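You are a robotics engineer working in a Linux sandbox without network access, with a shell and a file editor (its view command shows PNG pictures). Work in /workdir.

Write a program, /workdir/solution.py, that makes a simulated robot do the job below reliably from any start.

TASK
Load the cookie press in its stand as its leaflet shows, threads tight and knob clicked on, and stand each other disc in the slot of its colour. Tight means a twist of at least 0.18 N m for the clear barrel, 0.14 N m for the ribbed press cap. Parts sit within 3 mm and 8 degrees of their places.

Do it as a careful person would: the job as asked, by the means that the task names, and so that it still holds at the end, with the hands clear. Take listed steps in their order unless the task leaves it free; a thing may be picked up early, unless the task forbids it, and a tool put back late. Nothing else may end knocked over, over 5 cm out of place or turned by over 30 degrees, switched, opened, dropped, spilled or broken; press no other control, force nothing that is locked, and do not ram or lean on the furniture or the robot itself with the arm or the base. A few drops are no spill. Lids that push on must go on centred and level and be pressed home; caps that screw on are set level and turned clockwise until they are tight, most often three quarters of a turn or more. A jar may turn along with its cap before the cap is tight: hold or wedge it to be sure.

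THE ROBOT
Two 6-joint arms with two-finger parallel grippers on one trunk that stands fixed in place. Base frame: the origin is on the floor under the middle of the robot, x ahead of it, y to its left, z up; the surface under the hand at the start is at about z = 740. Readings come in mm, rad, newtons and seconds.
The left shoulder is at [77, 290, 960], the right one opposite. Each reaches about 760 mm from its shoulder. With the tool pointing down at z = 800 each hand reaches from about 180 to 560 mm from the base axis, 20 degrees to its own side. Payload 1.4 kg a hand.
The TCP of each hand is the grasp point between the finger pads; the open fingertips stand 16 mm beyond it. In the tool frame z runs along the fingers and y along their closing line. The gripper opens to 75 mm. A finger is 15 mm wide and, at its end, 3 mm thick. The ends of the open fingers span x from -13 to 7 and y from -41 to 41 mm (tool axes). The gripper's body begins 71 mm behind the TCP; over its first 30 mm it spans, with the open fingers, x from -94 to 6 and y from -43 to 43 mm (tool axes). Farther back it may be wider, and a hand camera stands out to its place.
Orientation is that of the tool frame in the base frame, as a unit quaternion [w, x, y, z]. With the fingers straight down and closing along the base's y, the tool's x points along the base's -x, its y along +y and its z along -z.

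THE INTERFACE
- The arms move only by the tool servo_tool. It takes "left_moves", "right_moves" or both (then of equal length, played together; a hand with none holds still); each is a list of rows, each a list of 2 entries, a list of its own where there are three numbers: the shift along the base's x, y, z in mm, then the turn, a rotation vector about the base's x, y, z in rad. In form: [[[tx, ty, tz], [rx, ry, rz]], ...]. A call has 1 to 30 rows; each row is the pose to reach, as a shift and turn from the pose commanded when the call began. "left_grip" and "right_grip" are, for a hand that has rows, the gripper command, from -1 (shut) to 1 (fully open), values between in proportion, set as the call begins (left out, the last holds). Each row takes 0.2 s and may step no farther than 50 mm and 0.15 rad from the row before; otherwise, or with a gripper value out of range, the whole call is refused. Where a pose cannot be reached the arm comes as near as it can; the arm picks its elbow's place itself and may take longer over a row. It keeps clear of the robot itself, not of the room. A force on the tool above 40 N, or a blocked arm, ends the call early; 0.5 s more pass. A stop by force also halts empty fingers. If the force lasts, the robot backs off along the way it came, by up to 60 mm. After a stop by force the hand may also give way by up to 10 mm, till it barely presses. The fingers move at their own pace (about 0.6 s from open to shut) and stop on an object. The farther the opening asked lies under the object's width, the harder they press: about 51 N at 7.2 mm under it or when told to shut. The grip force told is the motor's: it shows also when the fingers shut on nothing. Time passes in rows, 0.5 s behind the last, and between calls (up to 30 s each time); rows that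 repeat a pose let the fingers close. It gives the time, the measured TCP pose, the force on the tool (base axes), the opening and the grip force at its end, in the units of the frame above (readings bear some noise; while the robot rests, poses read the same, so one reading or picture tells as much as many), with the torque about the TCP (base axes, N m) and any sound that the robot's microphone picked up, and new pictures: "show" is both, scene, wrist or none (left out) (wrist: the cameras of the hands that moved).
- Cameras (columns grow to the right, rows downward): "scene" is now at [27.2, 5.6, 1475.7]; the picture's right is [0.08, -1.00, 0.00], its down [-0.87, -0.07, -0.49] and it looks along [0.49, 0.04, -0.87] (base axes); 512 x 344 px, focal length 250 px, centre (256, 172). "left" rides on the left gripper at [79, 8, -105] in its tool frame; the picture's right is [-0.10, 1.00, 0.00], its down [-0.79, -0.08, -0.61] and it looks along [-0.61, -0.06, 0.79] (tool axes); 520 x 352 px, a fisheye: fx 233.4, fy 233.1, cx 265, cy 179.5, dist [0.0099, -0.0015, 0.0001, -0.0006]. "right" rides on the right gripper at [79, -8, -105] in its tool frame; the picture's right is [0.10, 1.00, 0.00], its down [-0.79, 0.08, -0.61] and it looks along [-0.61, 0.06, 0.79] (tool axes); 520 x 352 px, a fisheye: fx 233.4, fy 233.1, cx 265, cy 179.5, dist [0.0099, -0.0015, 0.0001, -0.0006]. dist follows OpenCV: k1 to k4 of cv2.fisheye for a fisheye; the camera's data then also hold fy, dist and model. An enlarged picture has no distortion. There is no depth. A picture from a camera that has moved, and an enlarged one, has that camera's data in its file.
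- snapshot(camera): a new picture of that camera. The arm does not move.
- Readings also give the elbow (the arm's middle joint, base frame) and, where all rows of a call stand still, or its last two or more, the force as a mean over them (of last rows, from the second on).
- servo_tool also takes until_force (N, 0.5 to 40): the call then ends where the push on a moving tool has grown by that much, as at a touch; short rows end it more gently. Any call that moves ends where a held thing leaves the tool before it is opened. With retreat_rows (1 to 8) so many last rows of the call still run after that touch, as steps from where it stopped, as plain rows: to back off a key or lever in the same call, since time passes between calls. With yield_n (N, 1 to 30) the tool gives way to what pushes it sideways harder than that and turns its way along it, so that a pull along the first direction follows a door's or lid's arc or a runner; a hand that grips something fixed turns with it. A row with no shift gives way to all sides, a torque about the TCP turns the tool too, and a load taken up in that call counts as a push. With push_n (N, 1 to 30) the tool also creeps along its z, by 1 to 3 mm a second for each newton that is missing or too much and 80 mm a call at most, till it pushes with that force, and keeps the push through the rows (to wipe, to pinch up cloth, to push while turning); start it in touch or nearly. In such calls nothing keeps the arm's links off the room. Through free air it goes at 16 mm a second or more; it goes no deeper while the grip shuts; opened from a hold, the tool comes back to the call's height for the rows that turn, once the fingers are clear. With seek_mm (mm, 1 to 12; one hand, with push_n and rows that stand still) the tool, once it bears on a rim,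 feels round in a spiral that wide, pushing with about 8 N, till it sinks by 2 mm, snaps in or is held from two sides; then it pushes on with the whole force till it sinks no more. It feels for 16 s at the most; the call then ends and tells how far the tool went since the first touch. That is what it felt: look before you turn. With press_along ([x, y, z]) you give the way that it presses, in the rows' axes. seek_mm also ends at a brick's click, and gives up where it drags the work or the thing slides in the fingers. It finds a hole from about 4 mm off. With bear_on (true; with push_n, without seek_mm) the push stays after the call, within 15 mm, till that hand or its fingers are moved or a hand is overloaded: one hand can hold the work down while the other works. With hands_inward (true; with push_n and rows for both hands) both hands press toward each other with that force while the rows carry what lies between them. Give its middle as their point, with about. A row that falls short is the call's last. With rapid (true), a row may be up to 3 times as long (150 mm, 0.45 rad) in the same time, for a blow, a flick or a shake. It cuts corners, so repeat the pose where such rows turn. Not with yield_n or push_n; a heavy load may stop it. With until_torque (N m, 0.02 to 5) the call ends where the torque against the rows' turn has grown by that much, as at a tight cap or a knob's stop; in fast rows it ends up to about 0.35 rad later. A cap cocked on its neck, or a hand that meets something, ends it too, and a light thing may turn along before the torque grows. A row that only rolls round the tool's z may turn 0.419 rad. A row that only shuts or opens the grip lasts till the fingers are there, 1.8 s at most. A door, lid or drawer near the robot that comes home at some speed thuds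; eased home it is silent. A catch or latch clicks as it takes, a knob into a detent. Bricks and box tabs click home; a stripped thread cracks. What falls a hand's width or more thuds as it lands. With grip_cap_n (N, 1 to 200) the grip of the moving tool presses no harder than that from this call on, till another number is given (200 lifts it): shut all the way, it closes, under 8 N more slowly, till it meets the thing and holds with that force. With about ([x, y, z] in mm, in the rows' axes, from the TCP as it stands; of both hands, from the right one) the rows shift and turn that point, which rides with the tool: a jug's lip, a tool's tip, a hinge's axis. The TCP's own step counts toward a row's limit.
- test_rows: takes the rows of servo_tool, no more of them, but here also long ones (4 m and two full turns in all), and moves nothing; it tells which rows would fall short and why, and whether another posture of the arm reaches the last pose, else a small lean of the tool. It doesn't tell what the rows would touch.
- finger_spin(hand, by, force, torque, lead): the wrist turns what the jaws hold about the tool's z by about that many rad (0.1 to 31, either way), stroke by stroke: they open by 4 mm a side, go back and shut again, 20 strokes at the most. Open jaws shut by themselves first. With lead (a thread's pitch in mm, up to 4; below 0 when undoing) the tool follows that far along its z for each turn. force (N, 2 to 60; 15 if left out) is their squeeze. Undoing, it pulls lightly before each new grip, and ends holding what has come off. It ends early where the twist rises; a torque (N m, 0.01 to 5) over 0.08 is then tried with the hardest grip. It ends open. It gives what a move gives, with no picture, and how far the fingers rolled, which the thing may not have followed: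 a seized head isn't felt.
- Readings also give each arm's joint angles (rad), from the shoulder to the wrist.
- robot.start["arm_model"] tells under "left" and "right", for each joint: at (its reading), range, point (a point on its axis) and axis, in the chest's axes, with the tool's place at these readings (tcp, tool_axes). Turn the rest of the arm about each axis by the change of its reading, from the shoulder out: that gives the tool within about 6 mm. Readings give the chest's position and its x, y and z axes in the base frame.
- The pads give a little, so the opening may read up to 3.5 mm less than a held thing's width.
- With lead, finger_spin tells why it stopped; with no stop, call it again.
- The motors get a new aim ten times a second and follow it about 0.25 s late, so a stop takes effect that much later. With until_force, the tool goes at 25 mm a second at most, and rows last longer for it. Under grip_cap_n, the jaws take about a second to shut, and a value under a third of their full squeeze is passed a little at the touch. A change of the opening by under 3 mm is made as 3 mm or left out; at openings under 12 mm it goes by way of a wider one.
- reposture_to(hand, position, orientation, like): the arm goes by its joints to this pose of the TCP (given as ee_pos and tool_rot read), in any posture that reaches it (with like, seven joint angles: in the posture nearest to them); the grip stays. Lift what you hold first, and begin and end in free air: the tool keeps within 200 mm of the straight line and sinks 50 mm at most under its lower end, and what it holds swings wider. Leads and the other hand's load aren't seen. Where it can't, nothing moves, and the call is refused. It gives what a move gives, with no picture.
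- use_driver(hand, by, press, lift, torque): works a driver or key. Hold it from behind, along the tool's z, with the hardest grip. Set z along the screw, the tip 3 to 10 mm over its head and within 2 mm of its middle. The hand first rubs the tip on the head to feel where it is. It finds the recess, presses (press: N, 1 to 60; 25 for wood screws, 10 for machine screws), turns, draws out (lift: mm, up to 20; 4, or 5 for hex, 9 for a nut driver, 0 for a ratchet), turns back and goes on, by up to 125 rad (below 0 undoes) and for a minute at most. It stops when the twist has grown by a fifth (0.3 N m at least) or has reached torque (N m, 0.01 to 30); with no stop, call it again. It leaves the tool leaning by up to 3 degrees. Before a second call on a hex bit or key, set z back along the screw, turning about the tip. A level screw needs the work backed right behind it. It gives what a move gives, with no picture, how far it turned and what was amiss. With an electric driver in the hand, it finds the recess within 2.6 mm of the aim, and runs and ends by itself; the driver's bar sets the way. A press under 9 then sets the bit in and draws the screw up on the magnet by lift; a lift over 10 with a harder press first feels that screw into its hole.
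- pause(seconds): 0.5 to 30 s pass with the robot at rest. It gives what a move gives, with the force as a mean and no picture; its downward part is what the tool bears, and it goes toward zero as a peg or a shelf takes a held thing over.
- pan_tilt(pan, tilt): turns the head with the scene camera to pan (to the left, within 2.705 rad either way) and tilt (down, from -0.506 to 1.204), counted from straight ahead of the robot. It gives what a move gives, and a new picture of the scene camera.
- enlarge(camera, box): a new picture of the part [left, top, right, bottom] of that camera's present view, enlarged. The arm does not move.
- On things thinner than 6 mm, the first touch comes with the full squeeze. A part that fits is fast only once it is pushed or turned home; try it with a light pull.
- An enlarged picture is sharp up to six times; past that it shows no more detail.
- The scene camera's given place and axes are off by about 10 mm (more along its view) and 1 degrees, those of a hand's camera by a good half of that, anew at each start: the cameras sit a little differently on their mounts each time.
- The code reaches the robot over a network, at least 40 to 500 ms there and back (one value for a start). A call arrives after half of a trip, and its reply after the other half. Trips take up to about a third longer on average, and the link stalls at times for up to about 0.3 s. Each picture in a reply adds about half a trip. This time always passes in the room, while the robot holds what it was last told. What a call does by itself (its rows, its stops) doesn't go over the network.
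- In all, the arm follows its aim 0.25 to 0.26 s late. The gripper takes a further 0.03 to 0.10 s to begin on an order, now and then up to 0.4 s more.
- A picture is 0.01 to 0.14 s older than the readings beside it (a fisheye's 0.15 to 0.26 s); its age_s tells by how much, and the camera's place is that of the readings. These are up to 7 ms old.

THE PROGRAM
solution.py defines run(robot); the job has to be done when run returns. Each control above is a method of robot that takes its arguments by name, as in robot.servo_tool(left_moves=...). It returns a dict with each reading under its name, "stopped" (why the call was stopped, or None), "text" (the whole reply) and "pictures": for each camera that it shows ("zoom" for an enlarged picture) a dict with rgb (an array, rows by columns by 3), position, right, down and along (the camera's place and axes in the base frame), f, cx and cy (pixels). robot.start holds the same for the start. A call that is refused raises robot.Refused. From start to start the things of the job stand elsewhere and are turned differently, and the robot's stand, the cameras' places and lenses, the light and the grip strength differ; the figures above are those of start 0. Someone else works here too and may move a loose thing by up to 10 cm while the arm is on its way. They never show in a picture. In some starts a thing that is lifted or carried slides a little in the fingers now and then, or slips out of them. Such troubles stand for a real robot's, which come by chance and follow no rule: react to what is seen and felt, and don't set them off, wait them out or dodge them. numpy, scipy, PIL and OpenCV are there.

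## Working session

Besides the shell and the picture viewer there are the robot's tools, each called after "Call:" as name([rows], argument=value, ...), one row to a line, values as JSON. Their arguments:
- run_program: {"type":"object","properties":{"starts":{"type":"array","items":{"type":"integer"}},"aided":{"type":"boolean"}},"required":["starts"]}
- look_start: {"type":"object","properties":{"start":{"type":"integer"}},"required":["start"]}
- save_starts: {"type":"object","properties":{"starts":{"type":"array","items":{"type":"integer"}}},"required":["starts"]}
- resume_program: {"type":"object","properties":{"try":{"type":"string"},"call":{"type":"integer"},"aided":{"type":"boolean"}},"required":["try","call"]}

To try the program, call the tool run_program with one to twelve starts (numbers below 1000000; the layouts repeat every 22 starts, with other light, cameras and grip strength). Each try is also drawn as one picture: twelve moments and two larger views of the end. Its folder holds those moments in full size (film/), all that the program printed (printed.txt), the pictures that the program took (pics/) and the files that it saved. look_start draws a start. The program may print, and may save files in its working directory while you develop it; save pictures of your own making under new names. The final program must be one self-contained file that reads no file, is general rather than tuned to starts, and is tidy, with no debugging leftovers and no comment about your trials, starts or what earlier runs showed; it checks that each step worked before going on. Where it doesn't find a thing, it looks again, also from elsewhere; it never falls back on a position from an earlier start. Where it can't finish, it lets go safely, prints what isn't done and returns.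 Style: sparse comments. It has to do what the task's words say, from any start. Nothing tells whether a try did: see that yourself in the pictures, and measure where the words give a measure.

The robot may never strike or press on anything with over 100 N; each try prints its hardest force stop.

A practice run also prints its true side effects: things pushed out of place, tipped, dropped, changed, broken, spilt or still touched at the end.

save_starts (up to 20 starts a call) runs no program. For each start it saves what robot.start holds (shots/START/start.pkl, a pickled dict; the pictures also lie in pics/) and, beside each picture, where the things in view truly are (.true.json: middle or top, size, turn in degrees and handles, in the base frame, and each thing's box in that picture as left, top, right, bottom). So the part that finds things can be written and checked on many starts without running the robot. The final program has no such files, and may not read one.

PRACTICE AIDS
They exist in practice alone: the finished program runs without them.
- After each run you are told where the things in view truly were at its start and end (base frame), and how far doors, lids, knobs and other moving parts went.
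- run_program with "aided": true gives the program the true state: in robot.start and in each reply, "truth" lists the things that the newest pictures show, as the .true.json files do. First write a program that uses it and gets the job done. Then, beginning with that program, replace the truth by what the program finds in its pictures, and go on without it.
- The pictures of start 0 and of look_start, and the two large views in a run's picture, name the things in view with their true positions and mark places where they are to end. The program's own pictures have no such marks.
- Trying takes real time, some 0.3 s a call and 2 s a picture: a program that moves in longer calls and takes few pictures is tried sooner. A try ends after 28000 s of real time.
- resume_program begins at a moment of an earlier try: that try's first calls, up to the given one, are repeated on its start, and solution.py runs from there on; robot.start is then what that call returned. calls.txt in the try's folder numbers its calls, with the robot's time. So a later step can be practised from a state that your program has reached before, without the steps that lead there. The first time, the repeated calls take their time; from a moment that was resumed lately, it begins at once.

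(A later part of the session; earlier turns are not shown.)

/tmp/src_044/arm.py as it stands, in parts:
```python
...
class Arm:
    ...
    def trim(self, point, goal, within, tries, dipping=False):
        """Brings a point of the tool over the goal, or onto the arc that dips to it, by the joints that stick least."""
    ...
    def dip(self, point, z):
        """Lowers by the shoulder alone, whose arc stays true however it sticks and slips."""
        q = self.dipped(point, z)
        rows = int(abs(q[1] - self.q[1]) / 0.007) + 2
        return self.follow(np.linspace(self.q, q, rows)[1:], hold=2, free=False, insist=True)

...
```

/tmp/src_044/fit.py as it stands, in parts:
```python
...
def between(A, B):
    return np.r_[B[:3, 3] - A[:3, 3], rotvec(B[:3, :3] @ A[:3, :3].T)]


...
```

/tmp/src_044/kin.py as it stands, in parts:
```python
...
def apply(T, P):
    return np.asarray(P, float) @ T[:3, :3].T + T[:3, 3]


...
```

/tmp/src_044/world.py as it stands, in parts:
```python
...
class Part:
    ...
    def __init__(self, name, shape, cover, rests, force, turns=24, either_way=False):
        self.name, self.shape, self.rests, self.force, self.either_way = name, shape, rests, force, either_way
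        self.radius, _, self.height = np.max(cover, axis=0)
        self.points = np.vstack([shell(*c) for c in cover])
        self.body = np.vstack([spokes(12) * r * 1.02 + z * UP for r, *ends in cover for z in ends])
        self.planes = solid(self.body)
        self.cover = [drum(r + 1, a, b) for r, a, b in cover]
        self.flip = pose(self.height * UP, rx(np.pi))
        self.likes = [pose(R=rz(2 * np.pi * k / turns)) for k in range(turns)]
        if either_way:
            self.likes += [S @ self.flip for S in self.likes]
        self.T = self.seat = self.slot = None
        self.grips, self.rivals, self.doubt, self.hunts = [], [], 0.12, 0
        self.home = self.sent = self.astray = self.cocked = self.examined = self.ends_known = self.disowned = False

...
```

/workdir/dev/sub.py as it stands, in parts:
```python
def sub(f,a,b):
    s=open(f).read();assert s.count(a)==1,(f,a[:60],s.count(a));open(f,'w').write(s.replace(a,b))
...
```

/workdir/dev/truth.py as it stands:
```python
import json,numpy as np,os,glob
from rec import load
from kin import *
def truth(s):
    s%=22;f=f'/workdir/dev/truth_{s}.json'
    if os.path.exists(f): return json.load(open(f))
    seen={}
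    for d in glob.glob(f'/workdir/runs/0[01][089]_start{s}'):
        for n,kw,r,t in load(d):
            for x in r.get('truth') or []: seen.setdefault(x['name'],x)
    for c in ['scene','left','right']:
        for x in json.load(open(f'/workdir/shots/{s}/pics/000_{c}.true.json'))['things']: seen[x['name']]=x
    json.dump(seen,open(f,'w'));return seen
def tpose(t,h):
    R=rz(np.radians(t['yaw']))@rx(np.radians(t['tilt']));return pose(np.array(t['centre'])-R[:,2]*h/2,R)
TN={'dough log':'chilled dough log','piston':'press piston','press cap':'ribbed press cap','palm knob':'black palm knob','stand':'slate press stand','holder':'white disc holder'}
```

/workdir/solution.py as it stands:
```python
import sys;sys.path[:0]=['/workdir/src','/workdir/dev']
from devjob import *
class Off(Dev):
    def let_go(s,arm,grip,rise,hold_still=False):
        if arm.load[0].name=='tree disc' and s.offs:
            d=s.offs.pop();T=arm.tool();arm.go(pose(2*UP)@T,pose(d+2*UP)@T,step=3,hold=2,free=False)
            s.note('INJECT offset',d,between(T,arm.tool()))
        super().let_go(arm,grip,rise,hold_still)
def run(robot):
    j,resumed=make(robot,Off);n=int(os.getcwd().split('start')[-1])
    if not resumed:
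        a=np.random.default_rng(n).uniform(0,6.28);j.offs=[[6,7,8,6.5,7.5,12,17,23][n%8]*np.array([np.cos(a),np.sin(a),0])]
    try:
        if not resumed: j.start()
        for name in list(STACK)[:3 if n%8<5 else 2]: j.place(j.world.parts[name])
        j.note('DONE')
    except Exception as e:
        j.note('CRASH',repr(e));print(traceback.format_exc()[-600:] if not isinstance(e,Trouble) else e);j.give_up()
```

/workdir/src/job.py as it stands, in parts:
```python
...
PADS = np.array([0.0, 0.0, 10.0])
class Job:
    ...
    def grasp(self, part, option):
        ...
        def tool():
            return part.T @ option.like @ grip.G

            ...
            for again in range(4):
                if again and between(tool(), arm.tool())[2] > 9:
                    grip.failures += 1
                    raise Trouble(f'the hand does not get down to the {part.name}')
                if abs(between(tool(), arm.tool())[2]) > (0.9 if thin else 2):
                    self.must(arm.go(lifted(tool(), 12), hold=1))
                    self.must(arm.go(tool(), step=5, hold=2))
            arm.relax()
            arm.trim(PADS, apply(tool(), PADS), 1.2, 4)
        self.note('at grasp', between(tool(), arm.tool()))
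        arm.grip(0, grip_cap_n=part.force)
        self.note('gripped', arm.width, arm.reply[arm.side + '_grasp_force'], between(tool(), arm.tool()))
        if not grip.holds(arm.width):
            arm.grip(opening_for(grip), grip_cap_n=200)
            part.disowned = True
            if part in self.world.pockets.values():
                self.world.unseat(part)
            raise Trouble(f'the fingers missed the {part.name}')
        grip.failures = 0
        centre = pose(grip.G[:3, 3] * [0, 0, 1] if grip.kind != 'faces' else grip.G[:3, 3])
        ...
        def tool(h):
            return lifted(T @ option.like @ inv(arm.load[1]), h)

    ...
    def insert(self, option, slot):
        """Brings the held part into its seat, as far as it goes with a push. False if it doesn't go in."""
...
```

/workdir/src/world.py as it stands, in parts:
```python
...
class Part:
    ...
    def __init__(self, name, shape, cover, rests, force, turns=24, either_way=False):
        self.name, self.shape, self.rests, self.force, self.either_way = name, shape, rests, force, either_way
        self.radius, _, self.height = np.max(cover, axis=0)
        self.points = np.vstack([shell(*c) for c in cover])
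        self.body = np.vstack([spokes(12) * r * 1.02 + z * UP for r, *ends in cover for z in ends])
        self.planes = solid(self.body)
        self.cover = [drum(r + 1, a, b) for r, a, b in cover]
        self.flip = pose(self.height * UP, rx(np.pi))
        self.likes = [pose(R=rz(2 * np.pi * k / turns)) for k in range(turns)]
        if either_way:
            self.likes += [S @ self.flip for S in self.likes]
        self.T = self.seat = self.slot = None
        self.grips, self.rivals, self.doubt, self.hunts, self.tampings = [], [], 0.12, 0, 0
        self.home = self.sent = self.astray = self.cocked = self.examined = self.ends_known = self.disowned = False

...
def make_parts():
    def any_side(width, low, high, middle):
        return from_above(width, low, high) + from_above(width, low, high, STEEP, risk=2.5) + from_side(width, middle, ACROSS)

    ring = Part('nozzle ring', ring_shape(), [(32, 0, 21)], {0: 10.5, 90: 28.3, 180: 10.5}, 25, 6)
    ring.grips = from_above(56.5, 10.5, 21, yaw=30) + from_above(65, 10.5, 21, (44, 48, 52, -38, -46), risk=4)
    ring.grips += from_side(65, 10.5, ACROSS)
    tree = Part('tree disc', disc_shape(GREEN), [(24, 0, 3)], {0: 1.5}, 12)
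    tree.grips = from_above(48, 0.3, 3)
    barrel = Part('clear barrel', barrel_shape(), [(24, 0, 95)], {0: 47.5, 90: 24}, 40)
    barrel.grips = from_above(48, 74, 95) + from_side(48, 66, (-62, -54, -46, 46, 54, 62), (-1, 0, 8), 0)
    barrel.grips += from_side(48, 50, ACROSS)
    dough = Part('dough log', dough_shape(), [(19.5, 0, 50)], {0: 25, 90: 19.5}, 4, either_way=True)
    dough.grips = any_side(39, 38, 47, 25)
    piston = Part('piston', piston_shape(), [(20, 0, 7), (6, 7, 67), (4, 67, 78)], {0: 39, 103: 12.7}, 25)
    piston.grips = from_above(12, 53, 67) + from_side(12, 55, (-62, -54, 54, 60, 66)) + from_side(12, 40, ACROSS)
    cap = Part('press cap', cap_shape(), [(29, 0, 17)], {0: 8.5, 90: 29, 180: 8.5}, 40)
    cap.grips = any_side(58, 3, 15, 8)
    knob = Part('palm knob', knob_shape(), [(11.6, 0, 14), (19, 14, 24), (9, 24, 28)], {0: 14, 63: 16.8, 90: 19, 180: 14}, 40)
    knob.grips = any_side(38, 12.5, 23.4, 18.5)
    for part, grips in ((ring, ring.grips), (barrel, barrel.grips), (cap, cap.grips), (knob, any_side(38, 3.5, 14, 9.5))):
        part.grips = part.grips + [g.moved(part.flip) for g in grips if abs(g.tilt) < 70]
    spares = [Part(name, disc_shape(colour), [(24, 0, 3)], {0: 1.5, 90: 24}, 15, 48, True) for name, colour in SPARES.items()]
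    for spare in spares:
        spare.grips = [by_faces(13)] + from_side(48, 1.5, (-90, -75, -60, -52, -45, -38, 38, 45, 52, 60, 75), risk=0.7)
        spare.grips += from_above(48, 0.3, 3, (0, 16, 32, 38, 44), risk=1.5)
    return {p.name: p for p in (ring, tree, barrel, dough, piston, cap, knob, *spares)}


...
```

```bash
cd /workdir && cat src/plan.py && cat /tmp/q13.py
```

```text
from survey import *

# for each part of the press: the height of its seat above the deck, and how far above that it first meets a rim
STACK = {'nozzle ring': (0.0, 8.0), 'tree disc': (6.5, 14.5), 'clear barrel': (9.5, 11.5), 'dough log': (9.5, 95.0),
         'piston': (59.5, 45.0), 'press cap': (93.5, 33.0), 'palm knob': (126.5, 11.0)}
# parts that are let go above their seat, as the fingers can't follow them in
SHORT = {'tree disc': 14.6, 'dough log': 58.5}
TWIST = {'clear barrel': 0.18, 'press cap': 0.14}
FASTENED = (*TWIST, 'palm knob')
PITCH = 3.0
TIPS = box((-6, 5), (-20, 20), (15.6,))


def seat_of(world, part, slot=None):
    """A part's place in the stand's frame, and how far above it the part first meets a rim."""
    if part.name in HUES:
        return standing(SLOTS[world.slots[part.name] if slot is None else slot], 32), 14.0
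    height, entry = STACK[part.name]
    return pose(SOCKET + height * UP), entry


def rise_over(part, T, tool):
    """How far to lift the tool so that its fingertips are well above the part at T."""
    return apply(T, part.body)[:, 2].max() + 26 - apply(tool, (0, 0, 15.6))[2]


class Option:
    def __init__(self, cost, arm, grip, like):
        self.cost, self.arm, self.grip, self.like = cost, arm, grip, like


def options_at(arms, part, T, points, grips, rise=None, drawback=lambda arm, grip, tool: 0):
    """For each arm and grip, the best way to have the part in hand at T."""
    table = {}
    for arm in arms:
        for grip in grips:
            best = Option(np.inf, arm, grip, None)
            for like in part.likes:
                tool = T @ like @ grip.G
                cost = pose_cost(arm, tool, opening_for(grip), points, rise or rise_over(part, T, tool), best.cost)
                if cost < best.cost:
                    cost += drawback(arm, grip, tool)
                if cost < best.cost:
                    best = Option(cost, arm, grip, like)
            if best.like is not None:
                best.cost += grip.cost
                table[arm, grip] = best
    return table


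def take_options(world, arms, part, points):
    def drawback(arm, grip, tool):
        corners = apply(tool, hand_hull(int(opening_for(grip)), arm.side).corners)
        too_low = apply(tool, TIPS)[:, 2].min() < apply(part.T, part.body)[:, 2].min() - 2 and not world.on_rest(part)
        if too_low or part.astray and (corners[:, 2] < world.ground(corners) - 3).any():
            return np.inf
        blind = world.loose(part) and unseen(arm, lifted(tool, rise_over(part, part.T, tool)), part, screens)
        return 4 * blind**2 + 4 * grip.failures

    screens = world.screens(part)
    return options_at(arms, part, part.T, points, part.grips, drawback=drawback)


def stroke_range(arm, grip, T, points):
    """The turns in degrees, either way from the part's pose T, that the hand can make with it."""
    ends = []
    for way in (1, -1):
        angle = 0
        while abs(angle) < 100 and pose_cost(arm, swivelled(T, T[:3, 3], [angle + 10 * way])[0] @ grip.G,
                                             opening_for(grip), points, 0) < 4.5:
            angle += 10 * way
        ends.append(angle)
    return ends


def seat_options(world, arms, part, slot=None):
    seat, entry = seat_of(world, part, slot)
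    short = SHORT.get(part.name, 0)
    T, points = pose((short + 11) * UP) @ world.belief.stand() @ seat, world.obstacles(part)
    grips = [g for g in part.grips if g.kind == 'above' or part.name not in FASTENED]
    table = options_at(arms, part, T, points, grips, entry - short + 8)
    for o in table.values():
        if part.name in TWIST:
            o.cost += (70 / max(np.ptp(stroke_range(o.arm, o.grip, T @ o.like, points)), 10))**2
        if part.name in FASTENED:
            o.cost += (o.grip.tilt / 40)**4
    return table


def free_spots(world, arms, part, radius):
    """A few open places on the table: one for both arms, and one nearer to each."""
    points = world.obstacles(part)
    grid = np.array([p for p in lattice((260, -420, TABLE), (600, 420, TABLE), 20)
                     if cv2.pointPolygonTest(world.table, tuple(p[:2]), True) > 55])
    room = cKDTree(points[:, :2]).query(grid[:, :2])[0] - radius
    crowding = (np.maximum(55 - room, 0) / 18)**2 + 1e3 * (room < 14)
    far = [((np.linalg.norm((grid - SH[a.side])[:, :2], axis=1) - 400) / 90)**2 for a in arms]
    spots = []
    for cost in (np.maximum(*far), np.maximum(*far), *far):
        cost = cost + crowding + sum(1e3 * (np.linalg.norm(grid - s, axis=1) < 70) for s in spots)
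        if cost.min() < 1e3:
            spots.append(grid[cost.argmin()])
    return spots


class Move:
    """One carry: to the part's seat, or to a stop on the way, which is a pose on the table or a slot of the stand."""

    def __init__(self, here, there, extra=0.0, spot=None, slot=None):
        costs = {k: here[k].cost + there[k].cost for k in here if k in there}
        best = min(costs, key=costs.get, default=None)
        self.cost, self.take, self.leave = costs.get(best, np.inf) + extra, here.get(best), there.get(best)
        self.spot, self.slot = spot, slot


def cheapest(moves):
    return min(moves, key=lambda m: m.cost, default=Move({}, {}))


def other_slots(world, part):
    """The free slots in which a disc may wait: not its own, nor the one that is needed to clear its own."""
    k = world.slots[part.name]
    while world.lodgers.get(k, part) is not part:
        k = world.slots[world.lodgers[k].name]
    return [j for j in range(4) if j not in world.lodgers and j != k]


def stops_for(world, arms, part, points, any_way):
    """Places to leave a part at on its way, each with its options there and what stopping there costs."""
    stops, rests = [], [pose()]
    if part.name in HUES:
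        owners = {world.slots[name]: world.parts[name] for name in HUES}
        stops = [(seat_options(world, arms, part, k), dict(slot=k, extra=3.5 + 3 * (owners[k].seat is not None)))
                 for k in other_slots(world, part)]
        rests = rests if any_way and part.astray else []
    elif any_way and (part.astray or part.name == 'clear barrel'):
        rests += [part.resting(lean, yaw) for lean in part.rests if 80 < lean < 110 for yaw in range(0, 360, 30)]
        rests += [part.flip] if 180 in part.rests or part.name == 'clear barrel' else []
    places = [free_spots(world, arms, part, part.radius + extra) for extra in (0, 30)]
    spots = [pose(p) @ rest for rest in rests for p in places[int(abs(rest[2, 2]) < 0.5)]]
    rest_free = world.rest is not None and not any(map(world.on_rest, world.parts.values()))
    if part.name in HUES and (part.astray or not stops) and rest_free:
        spots.append(lifted(world.rest, 18))
    return stops + [(options_at(arms, part, T, points, part.grips), dict(spot=T, extra=3.5)) for T in spots]


def plan_move(world, arms, part, here=None, aside=False):
    """The next carry of a part. Aside, it is to a stop in any case; a doubtful barrel is laid where it can be seen."""
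    points = world.obstacles(part)
    here = here or take_options(world, arms, part, points)
    if part.doubtful():
        lying = cheapest(Move(here, stop, **kind) for stop, kind in stops_for(world, arms, part, points, True)
                         if abs(kind['spot'][2, 2]) < 0.5)
        if lying.cost < 30:
            return lying
    there = seat_options(world, arms, part)
    best = cheapest([] if aside else [Move(here, there)])
    for any_way, bearable in ((False, 5), (True, 1e3)):
        if best.cost > bearable:
            stops = stops_for(world, arms, part, points, any_way)
            onward = [Move(stop, there).cost + kind['extra'] for stop, kind in stops]
            hops = np.array([[Move(stop, other).cost + kind['extra'] for other, _ in stops] for stop, kind in stops])
            for _ in stops[:3]:
                onward = np.minimum(onward, (hops + onward).min(1))
            best = cheapest([best] + [Move(here, stop, **dict(kind, extra=c)) for (stop, kind), c in zip(stops, onward)])
    return best


def hindrance(world, arms, part):
    """How much the finished press will stand in the way of taking this spare disc."""
    press = [world.parts[name] for name in STACK]
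    tower = [apply(world.belief.stand() @ seat_of(world, p)[0], p.points) for p in press]
    points = world.obstacles(part, *press)
    free, later = (min((o.cost for o in options_at(arms, part, part.T, P, part.grips[:1]).values()), default=99)
                   for P in (points, np.vstack([points] + tower)))
    return later - free


def in_the_way(world, arms, part):
    """The loose parts that had better go before the hand goes for this one."""
    def cost(gone):
        options = options_at(arms, part, part.T, world.obstacles(part, *gone), part.grips).values()
        return min((o.cost for o in options), default=99) + 2.5 * len(gone)

    distance = {p: np.linalg.norm(p.centre() - part.centre()) for p in world.parts.values()
                if p is not part and p.T is not None and p.seat is None}
    gone = [p for p in sorted(distance, key=distance.get) if distance[p] < 280] if cost([]) > 5 else []
    for p in gone[::-1]:
        gone = min([q for q in gone if q is not p], gone, key=cost)
    return min([], gone, key=cost)
from devjob import *
j,log=offline('047_start162',69)
w=j.world;p=w.parts['tree disc'];print(p.T.round(2),w.rest.round(1)[:3,3])
pts=w.obstacles(p)
print(len(take_options(w,j.arms,p,pts)),len(options_at(j.arms,p,p.T,pts,p.grips)),len(options_at(j.arms,p,p.T,pts[np.linalg.norm(pts-p.centre(),axis=1)>90],p.grips)))
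c=w.fixtures['clutter'];print((c[np.linalg.norm(c-p.centre(),axis=1)<60]-p.centre()).round()[:8])
for i in range(44,53):
    k,kw,r,t=log[i]
    if 'right_ee_pos' in r: print(i,k,len(kw.get('right_moves',[])),r['right_ee_pos'],r['right_force'],r['right_width'])
```

```bash
cd /workdir && python3 - <<'E'
import sys;sys.path.insert(0,'dev')
from sub import sub
sub('src/world.py',"[(24, 0, 3)], {0: 1.5}, 12)","[(24, 0, 3)], {0: 1.5}, 12, either_way=True)")
sub('src/world.py',"self.grips, self.rivals, self.doubt, self.hunts, self.tampings = [], [], 0.12, 0, 0","self.grips, self.rivals, self.doubt, self.hunts = [], [], 0.12, 0")
sub('src/job.py',"""            arm.trim(PADS, apply(tool(), PADS), 1.2, 4)
""","""            arm.trim(PADS, apply(tool(), PADS), 1.2, 4)
            if thin and between(tool(), arm.tool())[2] > 1.5:
                arm.dip(PADS, apply(tool(), PADS)[2])
""")
E
. dev/env; python3 /tmp/q13.py; cat dev/sol_slip.py; cat dev/sol_main.py; cat dev/brief.py
```

```text
[[  0.74   0.52  -0.42 328.98]
 [  0.55  -0.83  -0.07 112.07]
 [ -0.39  -0.17  -0.91 750.31]
 [  0.     0.     0.     1.  ]] [ 296.6  110.8  740. ]
15 15 16
[[ -2.  -1.  -9.]
 [ -3.   6.  -9.]
 [ -5.  12.  -9.]
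 [ -8.  18.  -9.]
 [-13.  22.  -9.]
 [-19.  26.  -9.]
 [-25.  28.  -9.]
 [-32.  29.  -9.]]
44 servo_tool 3 [289.8, 105.1, 789.3] [0.5, 1.2, 2.2] 67.1
45 servo_tool 4 [290.6, 103.8, 774.7] [0.6, 1.5, 1.5] 67.1
47 servo_tool 3 [291.7, 101.9, 790.0] [2.3, 6.1, -3.6] 67.1
48 servo_tool 5 [292.7, 102.8, 775.5] [0.2, 1.5, 2.5] 67.1
49 servo_tool 3 [293.5, 103.2, 786.8] [-1.6, -1.6, -2.8] 67.1
50 servo_tool 5 [293.3, 103.3, 777.1] [1.0, 1.5, 1.3] 67.1
51 servo_tool 1 [292.1, 105.3, 779.3] [5.6, 8.5, -0.9] 67.1
52 servo_tool 1 [292.1, 104.8, 778.9] [-2.9, -5.6, -0.1] 46.4
import sys;sys.path[:0]=['/workdir/src','/workdir/dev']
from devjob import *
SETS=[['nozzle ring','piston'],['tree disc','palm knob'],['clear barrel','shell disc'],['dough log','press cap'],['clear barrel','heart disc'],['tree disc','star disc']]
class Slip(Dev):
    def travel(s,arm,goal,opening=None):
        if arm.load and arm.load[0].name in s.drops and goal.ndim==2:
            name=arm.load[0].name;s.drops.remove(name);f=min(s.rng.uniform(0,1),1)
            for o in s.arms:
                if o is not arm: s.park(o)
            arm.aim();stops=route(arm,arm.joints(goal)[0],arm.width,s.world.obstacles(arm.load[0]),arm.load)
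            fine=[q for a,b in zip([arm.q]+stops,stops) for q in np.linspace(a,b,int(np.abs(b-a).max()/0.03)+2)[1:]]
            k=int(f*(len(fine)-1));arm.parked=False;arm.swing(fine[k%6:k+1:6],hold=1)
            arm.follow(fine[k:k+6:2],grip=min(arm.width+14,75),hold=2,free=False);arm.grip(0);s.note('INJECT drop',name,f,arm.tool()[:3,3])
            raise Trouble('injected')
        super().travel(arm,goal,opening)
def run(robot):
    j,resumed=make(robot,Slip);n=int(os.getcwd().split('start')[-1])
    if not resumed: j.rng=np.random.default_rng(n);j.drops=list(SETS[n%len(SETS)])
    try:
        if not resumed: j.start()
        j.work()
        j.note('DONE')
    except Exception as e:
        j.note('CRASH',repr(e));print(traceback.format_exc()[-600:] if not isinstance(e,Trouble) else e);j.give_up()
import sys;sys.path[:0]=['/workdir/src','/workdir/dev']
from devjob import *
def run(robot):
    j,resumed=make(robot)
    try:
        if not resumed: j.start()
        j.work()
        j.note('DONE')
    except Exception as e:
        j.note('CRASH',repr(e));print(traceback.format_exc()[-400:] if not isinstance(e,Trouble) else e);j.give_up()
import sys,glob,re
SH={'nozzle ring':'ring','tree disc':'tree','clear barrel':'barrel','dough log':'dough','press cap':'cap','palm knob':'knob',' disc':''}
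for d in sorted(g for p in sys.argv[1:] for g in glob.glob('/workdir/runs/'+p)):
    out=[];pecks=0
    for l in open(d+'/notes.txt'):
        for a,b in SH.items(): l=l.replace(a,b)
        w=l.split();n=w[0];k=w[2];m=re.search(r'sup (\S+)/(\d+) (\[.*\])',l)
        if k=='plan': out.append(f'\n {n} '+' '.join(w[3:5])[:len(w[3])+2]+w[6]+(' >' if w[9:]!=['None','None'] else ''));pecks=0
        elif k=='poised': pecks+=1
        elif k=='seated': out.append(f'x{pecks} ok {m[1]} {m[3]}')
        elif k in('TROUBLE','CRASH','DONE'): out.append(f'{n}:'+' '.join(w[2:])[:90])
        elif m and float(m[1])<0.5: out.append(f'({n} {k} {m[1]}/{m[2]})')
    print(d.split('/')[-1],' '.join(out))
```

```bash
cd /workdir && cp dev/sol_slip.py solution.py && ls -d runs/*start139 && tail -32 $(ls -d runs/*start139 | tail -1)/notes.txt | cut -c1-220; cat dev/t_seek2.py | head -40
```

```text
runs/044_start139
335   639 == save palm knob
337   662 leaning 0.30 0.42 3
337   662 palm knob sup 0.30/25 [-1.0 -35.4 -10.5|-18.1 37.1 71.5]
337   662 TROUBLE no way to take the palm knob to its place
346   699 survey {'palm knob': False, 'heart disc': [400, 32, 772, 90]}
346   699 == save palm knob
348   723 stand sup 0.62/175 [2.9 0.3 0.4|-0.1 0.1 0.2]
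348   723 seated palm knob sup 0.14/10 [-0.7 -0.3 1.0|0.6 -0.8 0.0]
355   748 stand sup 0.71/222 [1.1 0.4 0.4|-0.0 -0.1 0.0]
355   748 seated palm knob sup 0.00/0 [0.0 0.0 0.0|0.0 0.0 0.0]
363   775 stand sup 0.65/154 [-1.2 0.8 0.6|0.2 -0.0 0.2]
363   775 seated palm knob sup 0.00/0 [0.0 0.0 0.0|0.0 0.0 0.0]
370   805 stand sup 0.48/145 [-0.7 -0.1 -0.1|-0.0 -0.1 0.2]
370   805 stand sup 0.49/146 [0.1 0.0 -0.2|0.0 -0.2 0.6]
370   805 seated palm knob sup 0.15/2 [-0.1 -0.1 -1.6|0.3 -0.4 0.0]
375   805 TROUBLE the palm knob is not in sight
384   845 survey {'palm knob': [358, -6, 763, 115], 'heart disc': [402, 32, 772, 90]}
384   845 == save palm knob
386   873 leaning 0.25 0.29 11
386   873 palm knob sup 0.25/17 [-16.4 20.8 4.3|44.4 41.1 -102.3]
386   873 TROUBLE the palm knob is not where it was
395   894 survey {'palm knob': [601, 487, 761, 124], 'heart disc': [402, 32, 772, 90]}
395   894 == save palm knob
397   921 leaning 0.29 0.32 7
397   921 palm knob sup 0.29/26 [-7.3 14.9 -26.7|-155.5 7.7 81.2]
397   921 TROUBLE the palm knob is not where it was
406   939 survey {'palm knob': [602, 461, 759, 90], 'heart disc': [402, 32, 772, 90]}
406   939 == save palm knob
408   967 leaning 0.29 0.50 8
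408   967 palm knob sup 0.29/36 [-4.5 39.0 6.9|-96.6 46.8 -96.3]
408   967 TROUBLE the palm knob is not where it was
408   967 CRASH Trouble('the palm knob is not where it was')
"""Replays the head survey that followed a drop: run, call."""
import sys;sys.path[:0]=['/workdir/src','/workdir/dev']
from devjob import *
from truth import TN
for arg in sys.argv[1:]:
    run,n=arg.split(':');n=int(n)
    j,log=offline(run,n)
    i=max(i for i,l in enumerate(log[:n+1]) if l[0]=='pan_tilt')
    j.survey.pictures=[log[i][2]['pictures']['scene']]+[log[i+a][2]['pictures']['zoom'] for a in (1,2)]
    tr={x['name']:x for x in log[i][2]['truth']};Z=[]
    for k,kw,r,t in log[i+3:]:
        if k!='enlarge' or kw['camera']!='scene': break
        Z.append(r['pictures']['zoom'])
    S=j.survey;W=j.world
    def close_up(points):
        c=points.mean(0);vs=[View(z,S.camera()) for z in Z]
        vs=[v for v in vs if (v.px(c)>40).all() and (v.px(c)<[472,304]).all()]
        return vs[0] if vs else S.sheets[1 if c[1]>0 else 2].view
    S.close_up=close_up
    W.pockets={k:p for k,p in W.pockets.items() if not p.astray}
    t=time.time();S.read();print(arg,'%.0fs'%(time.time()-t))
    for p in W.parts.values():
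        x=tr.get(TN.get(p.name,p.name))
        if x and p.astray and hasattr(p,'results'):
            rs=sorted([r for r in p.results if r[1] is not None],key=lambda r:-r[0])[:3]
            e=None if p.T is None else p.centre()-x['centre']
            print('  ',p.name[:6],'z%d t%d'%(x['centre'][2],x['tilt']),None if e is None else e.round().astype(int),' '.join('%.2f:t%d,z%d'%(r[0],np.degrees(np.arccos(r[1][2,2].clip(-1,1))),p.centre(r[1])[2]) for r in rs),flush=True)
            if p.T is not None:
                t=time.time();m=plan_move(W,j.arms,p)
                print('     plan','%.0fs'%(time.time()-t),m.take and (m.take.arm.side,m.take.grip.kind,m.take.grip.tilt,round(m.take.cost,1),round(m.leave.cost,1),round(m.cost,1),m.spot is not None))
                if os.environ.get('V'):
                    pts=W.obstacles(p);sh=lambda T:[(a.side[0],g.kind,g.tilt,round(float(o.cost),1)) for (a,g),o in T.items()]
                    print('at',p.centre().round(),'stand',W.belief.stand()[:2,3].round(),'rest',W.rest[:2,3].round(),{k:q.name for k,q in W.lodgers.items()})
                    print('here',sh(take_options(W,j.arms,p,pts)));print('there',sh(seat_options(W,j.arms,p)))
                    for st,kind in stops_for(W,j.arms,p,pts,True): print(kind.get('slot'),None if 'spot' not in kind else kind['spot'][:3,3].round(),sh(st))
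```

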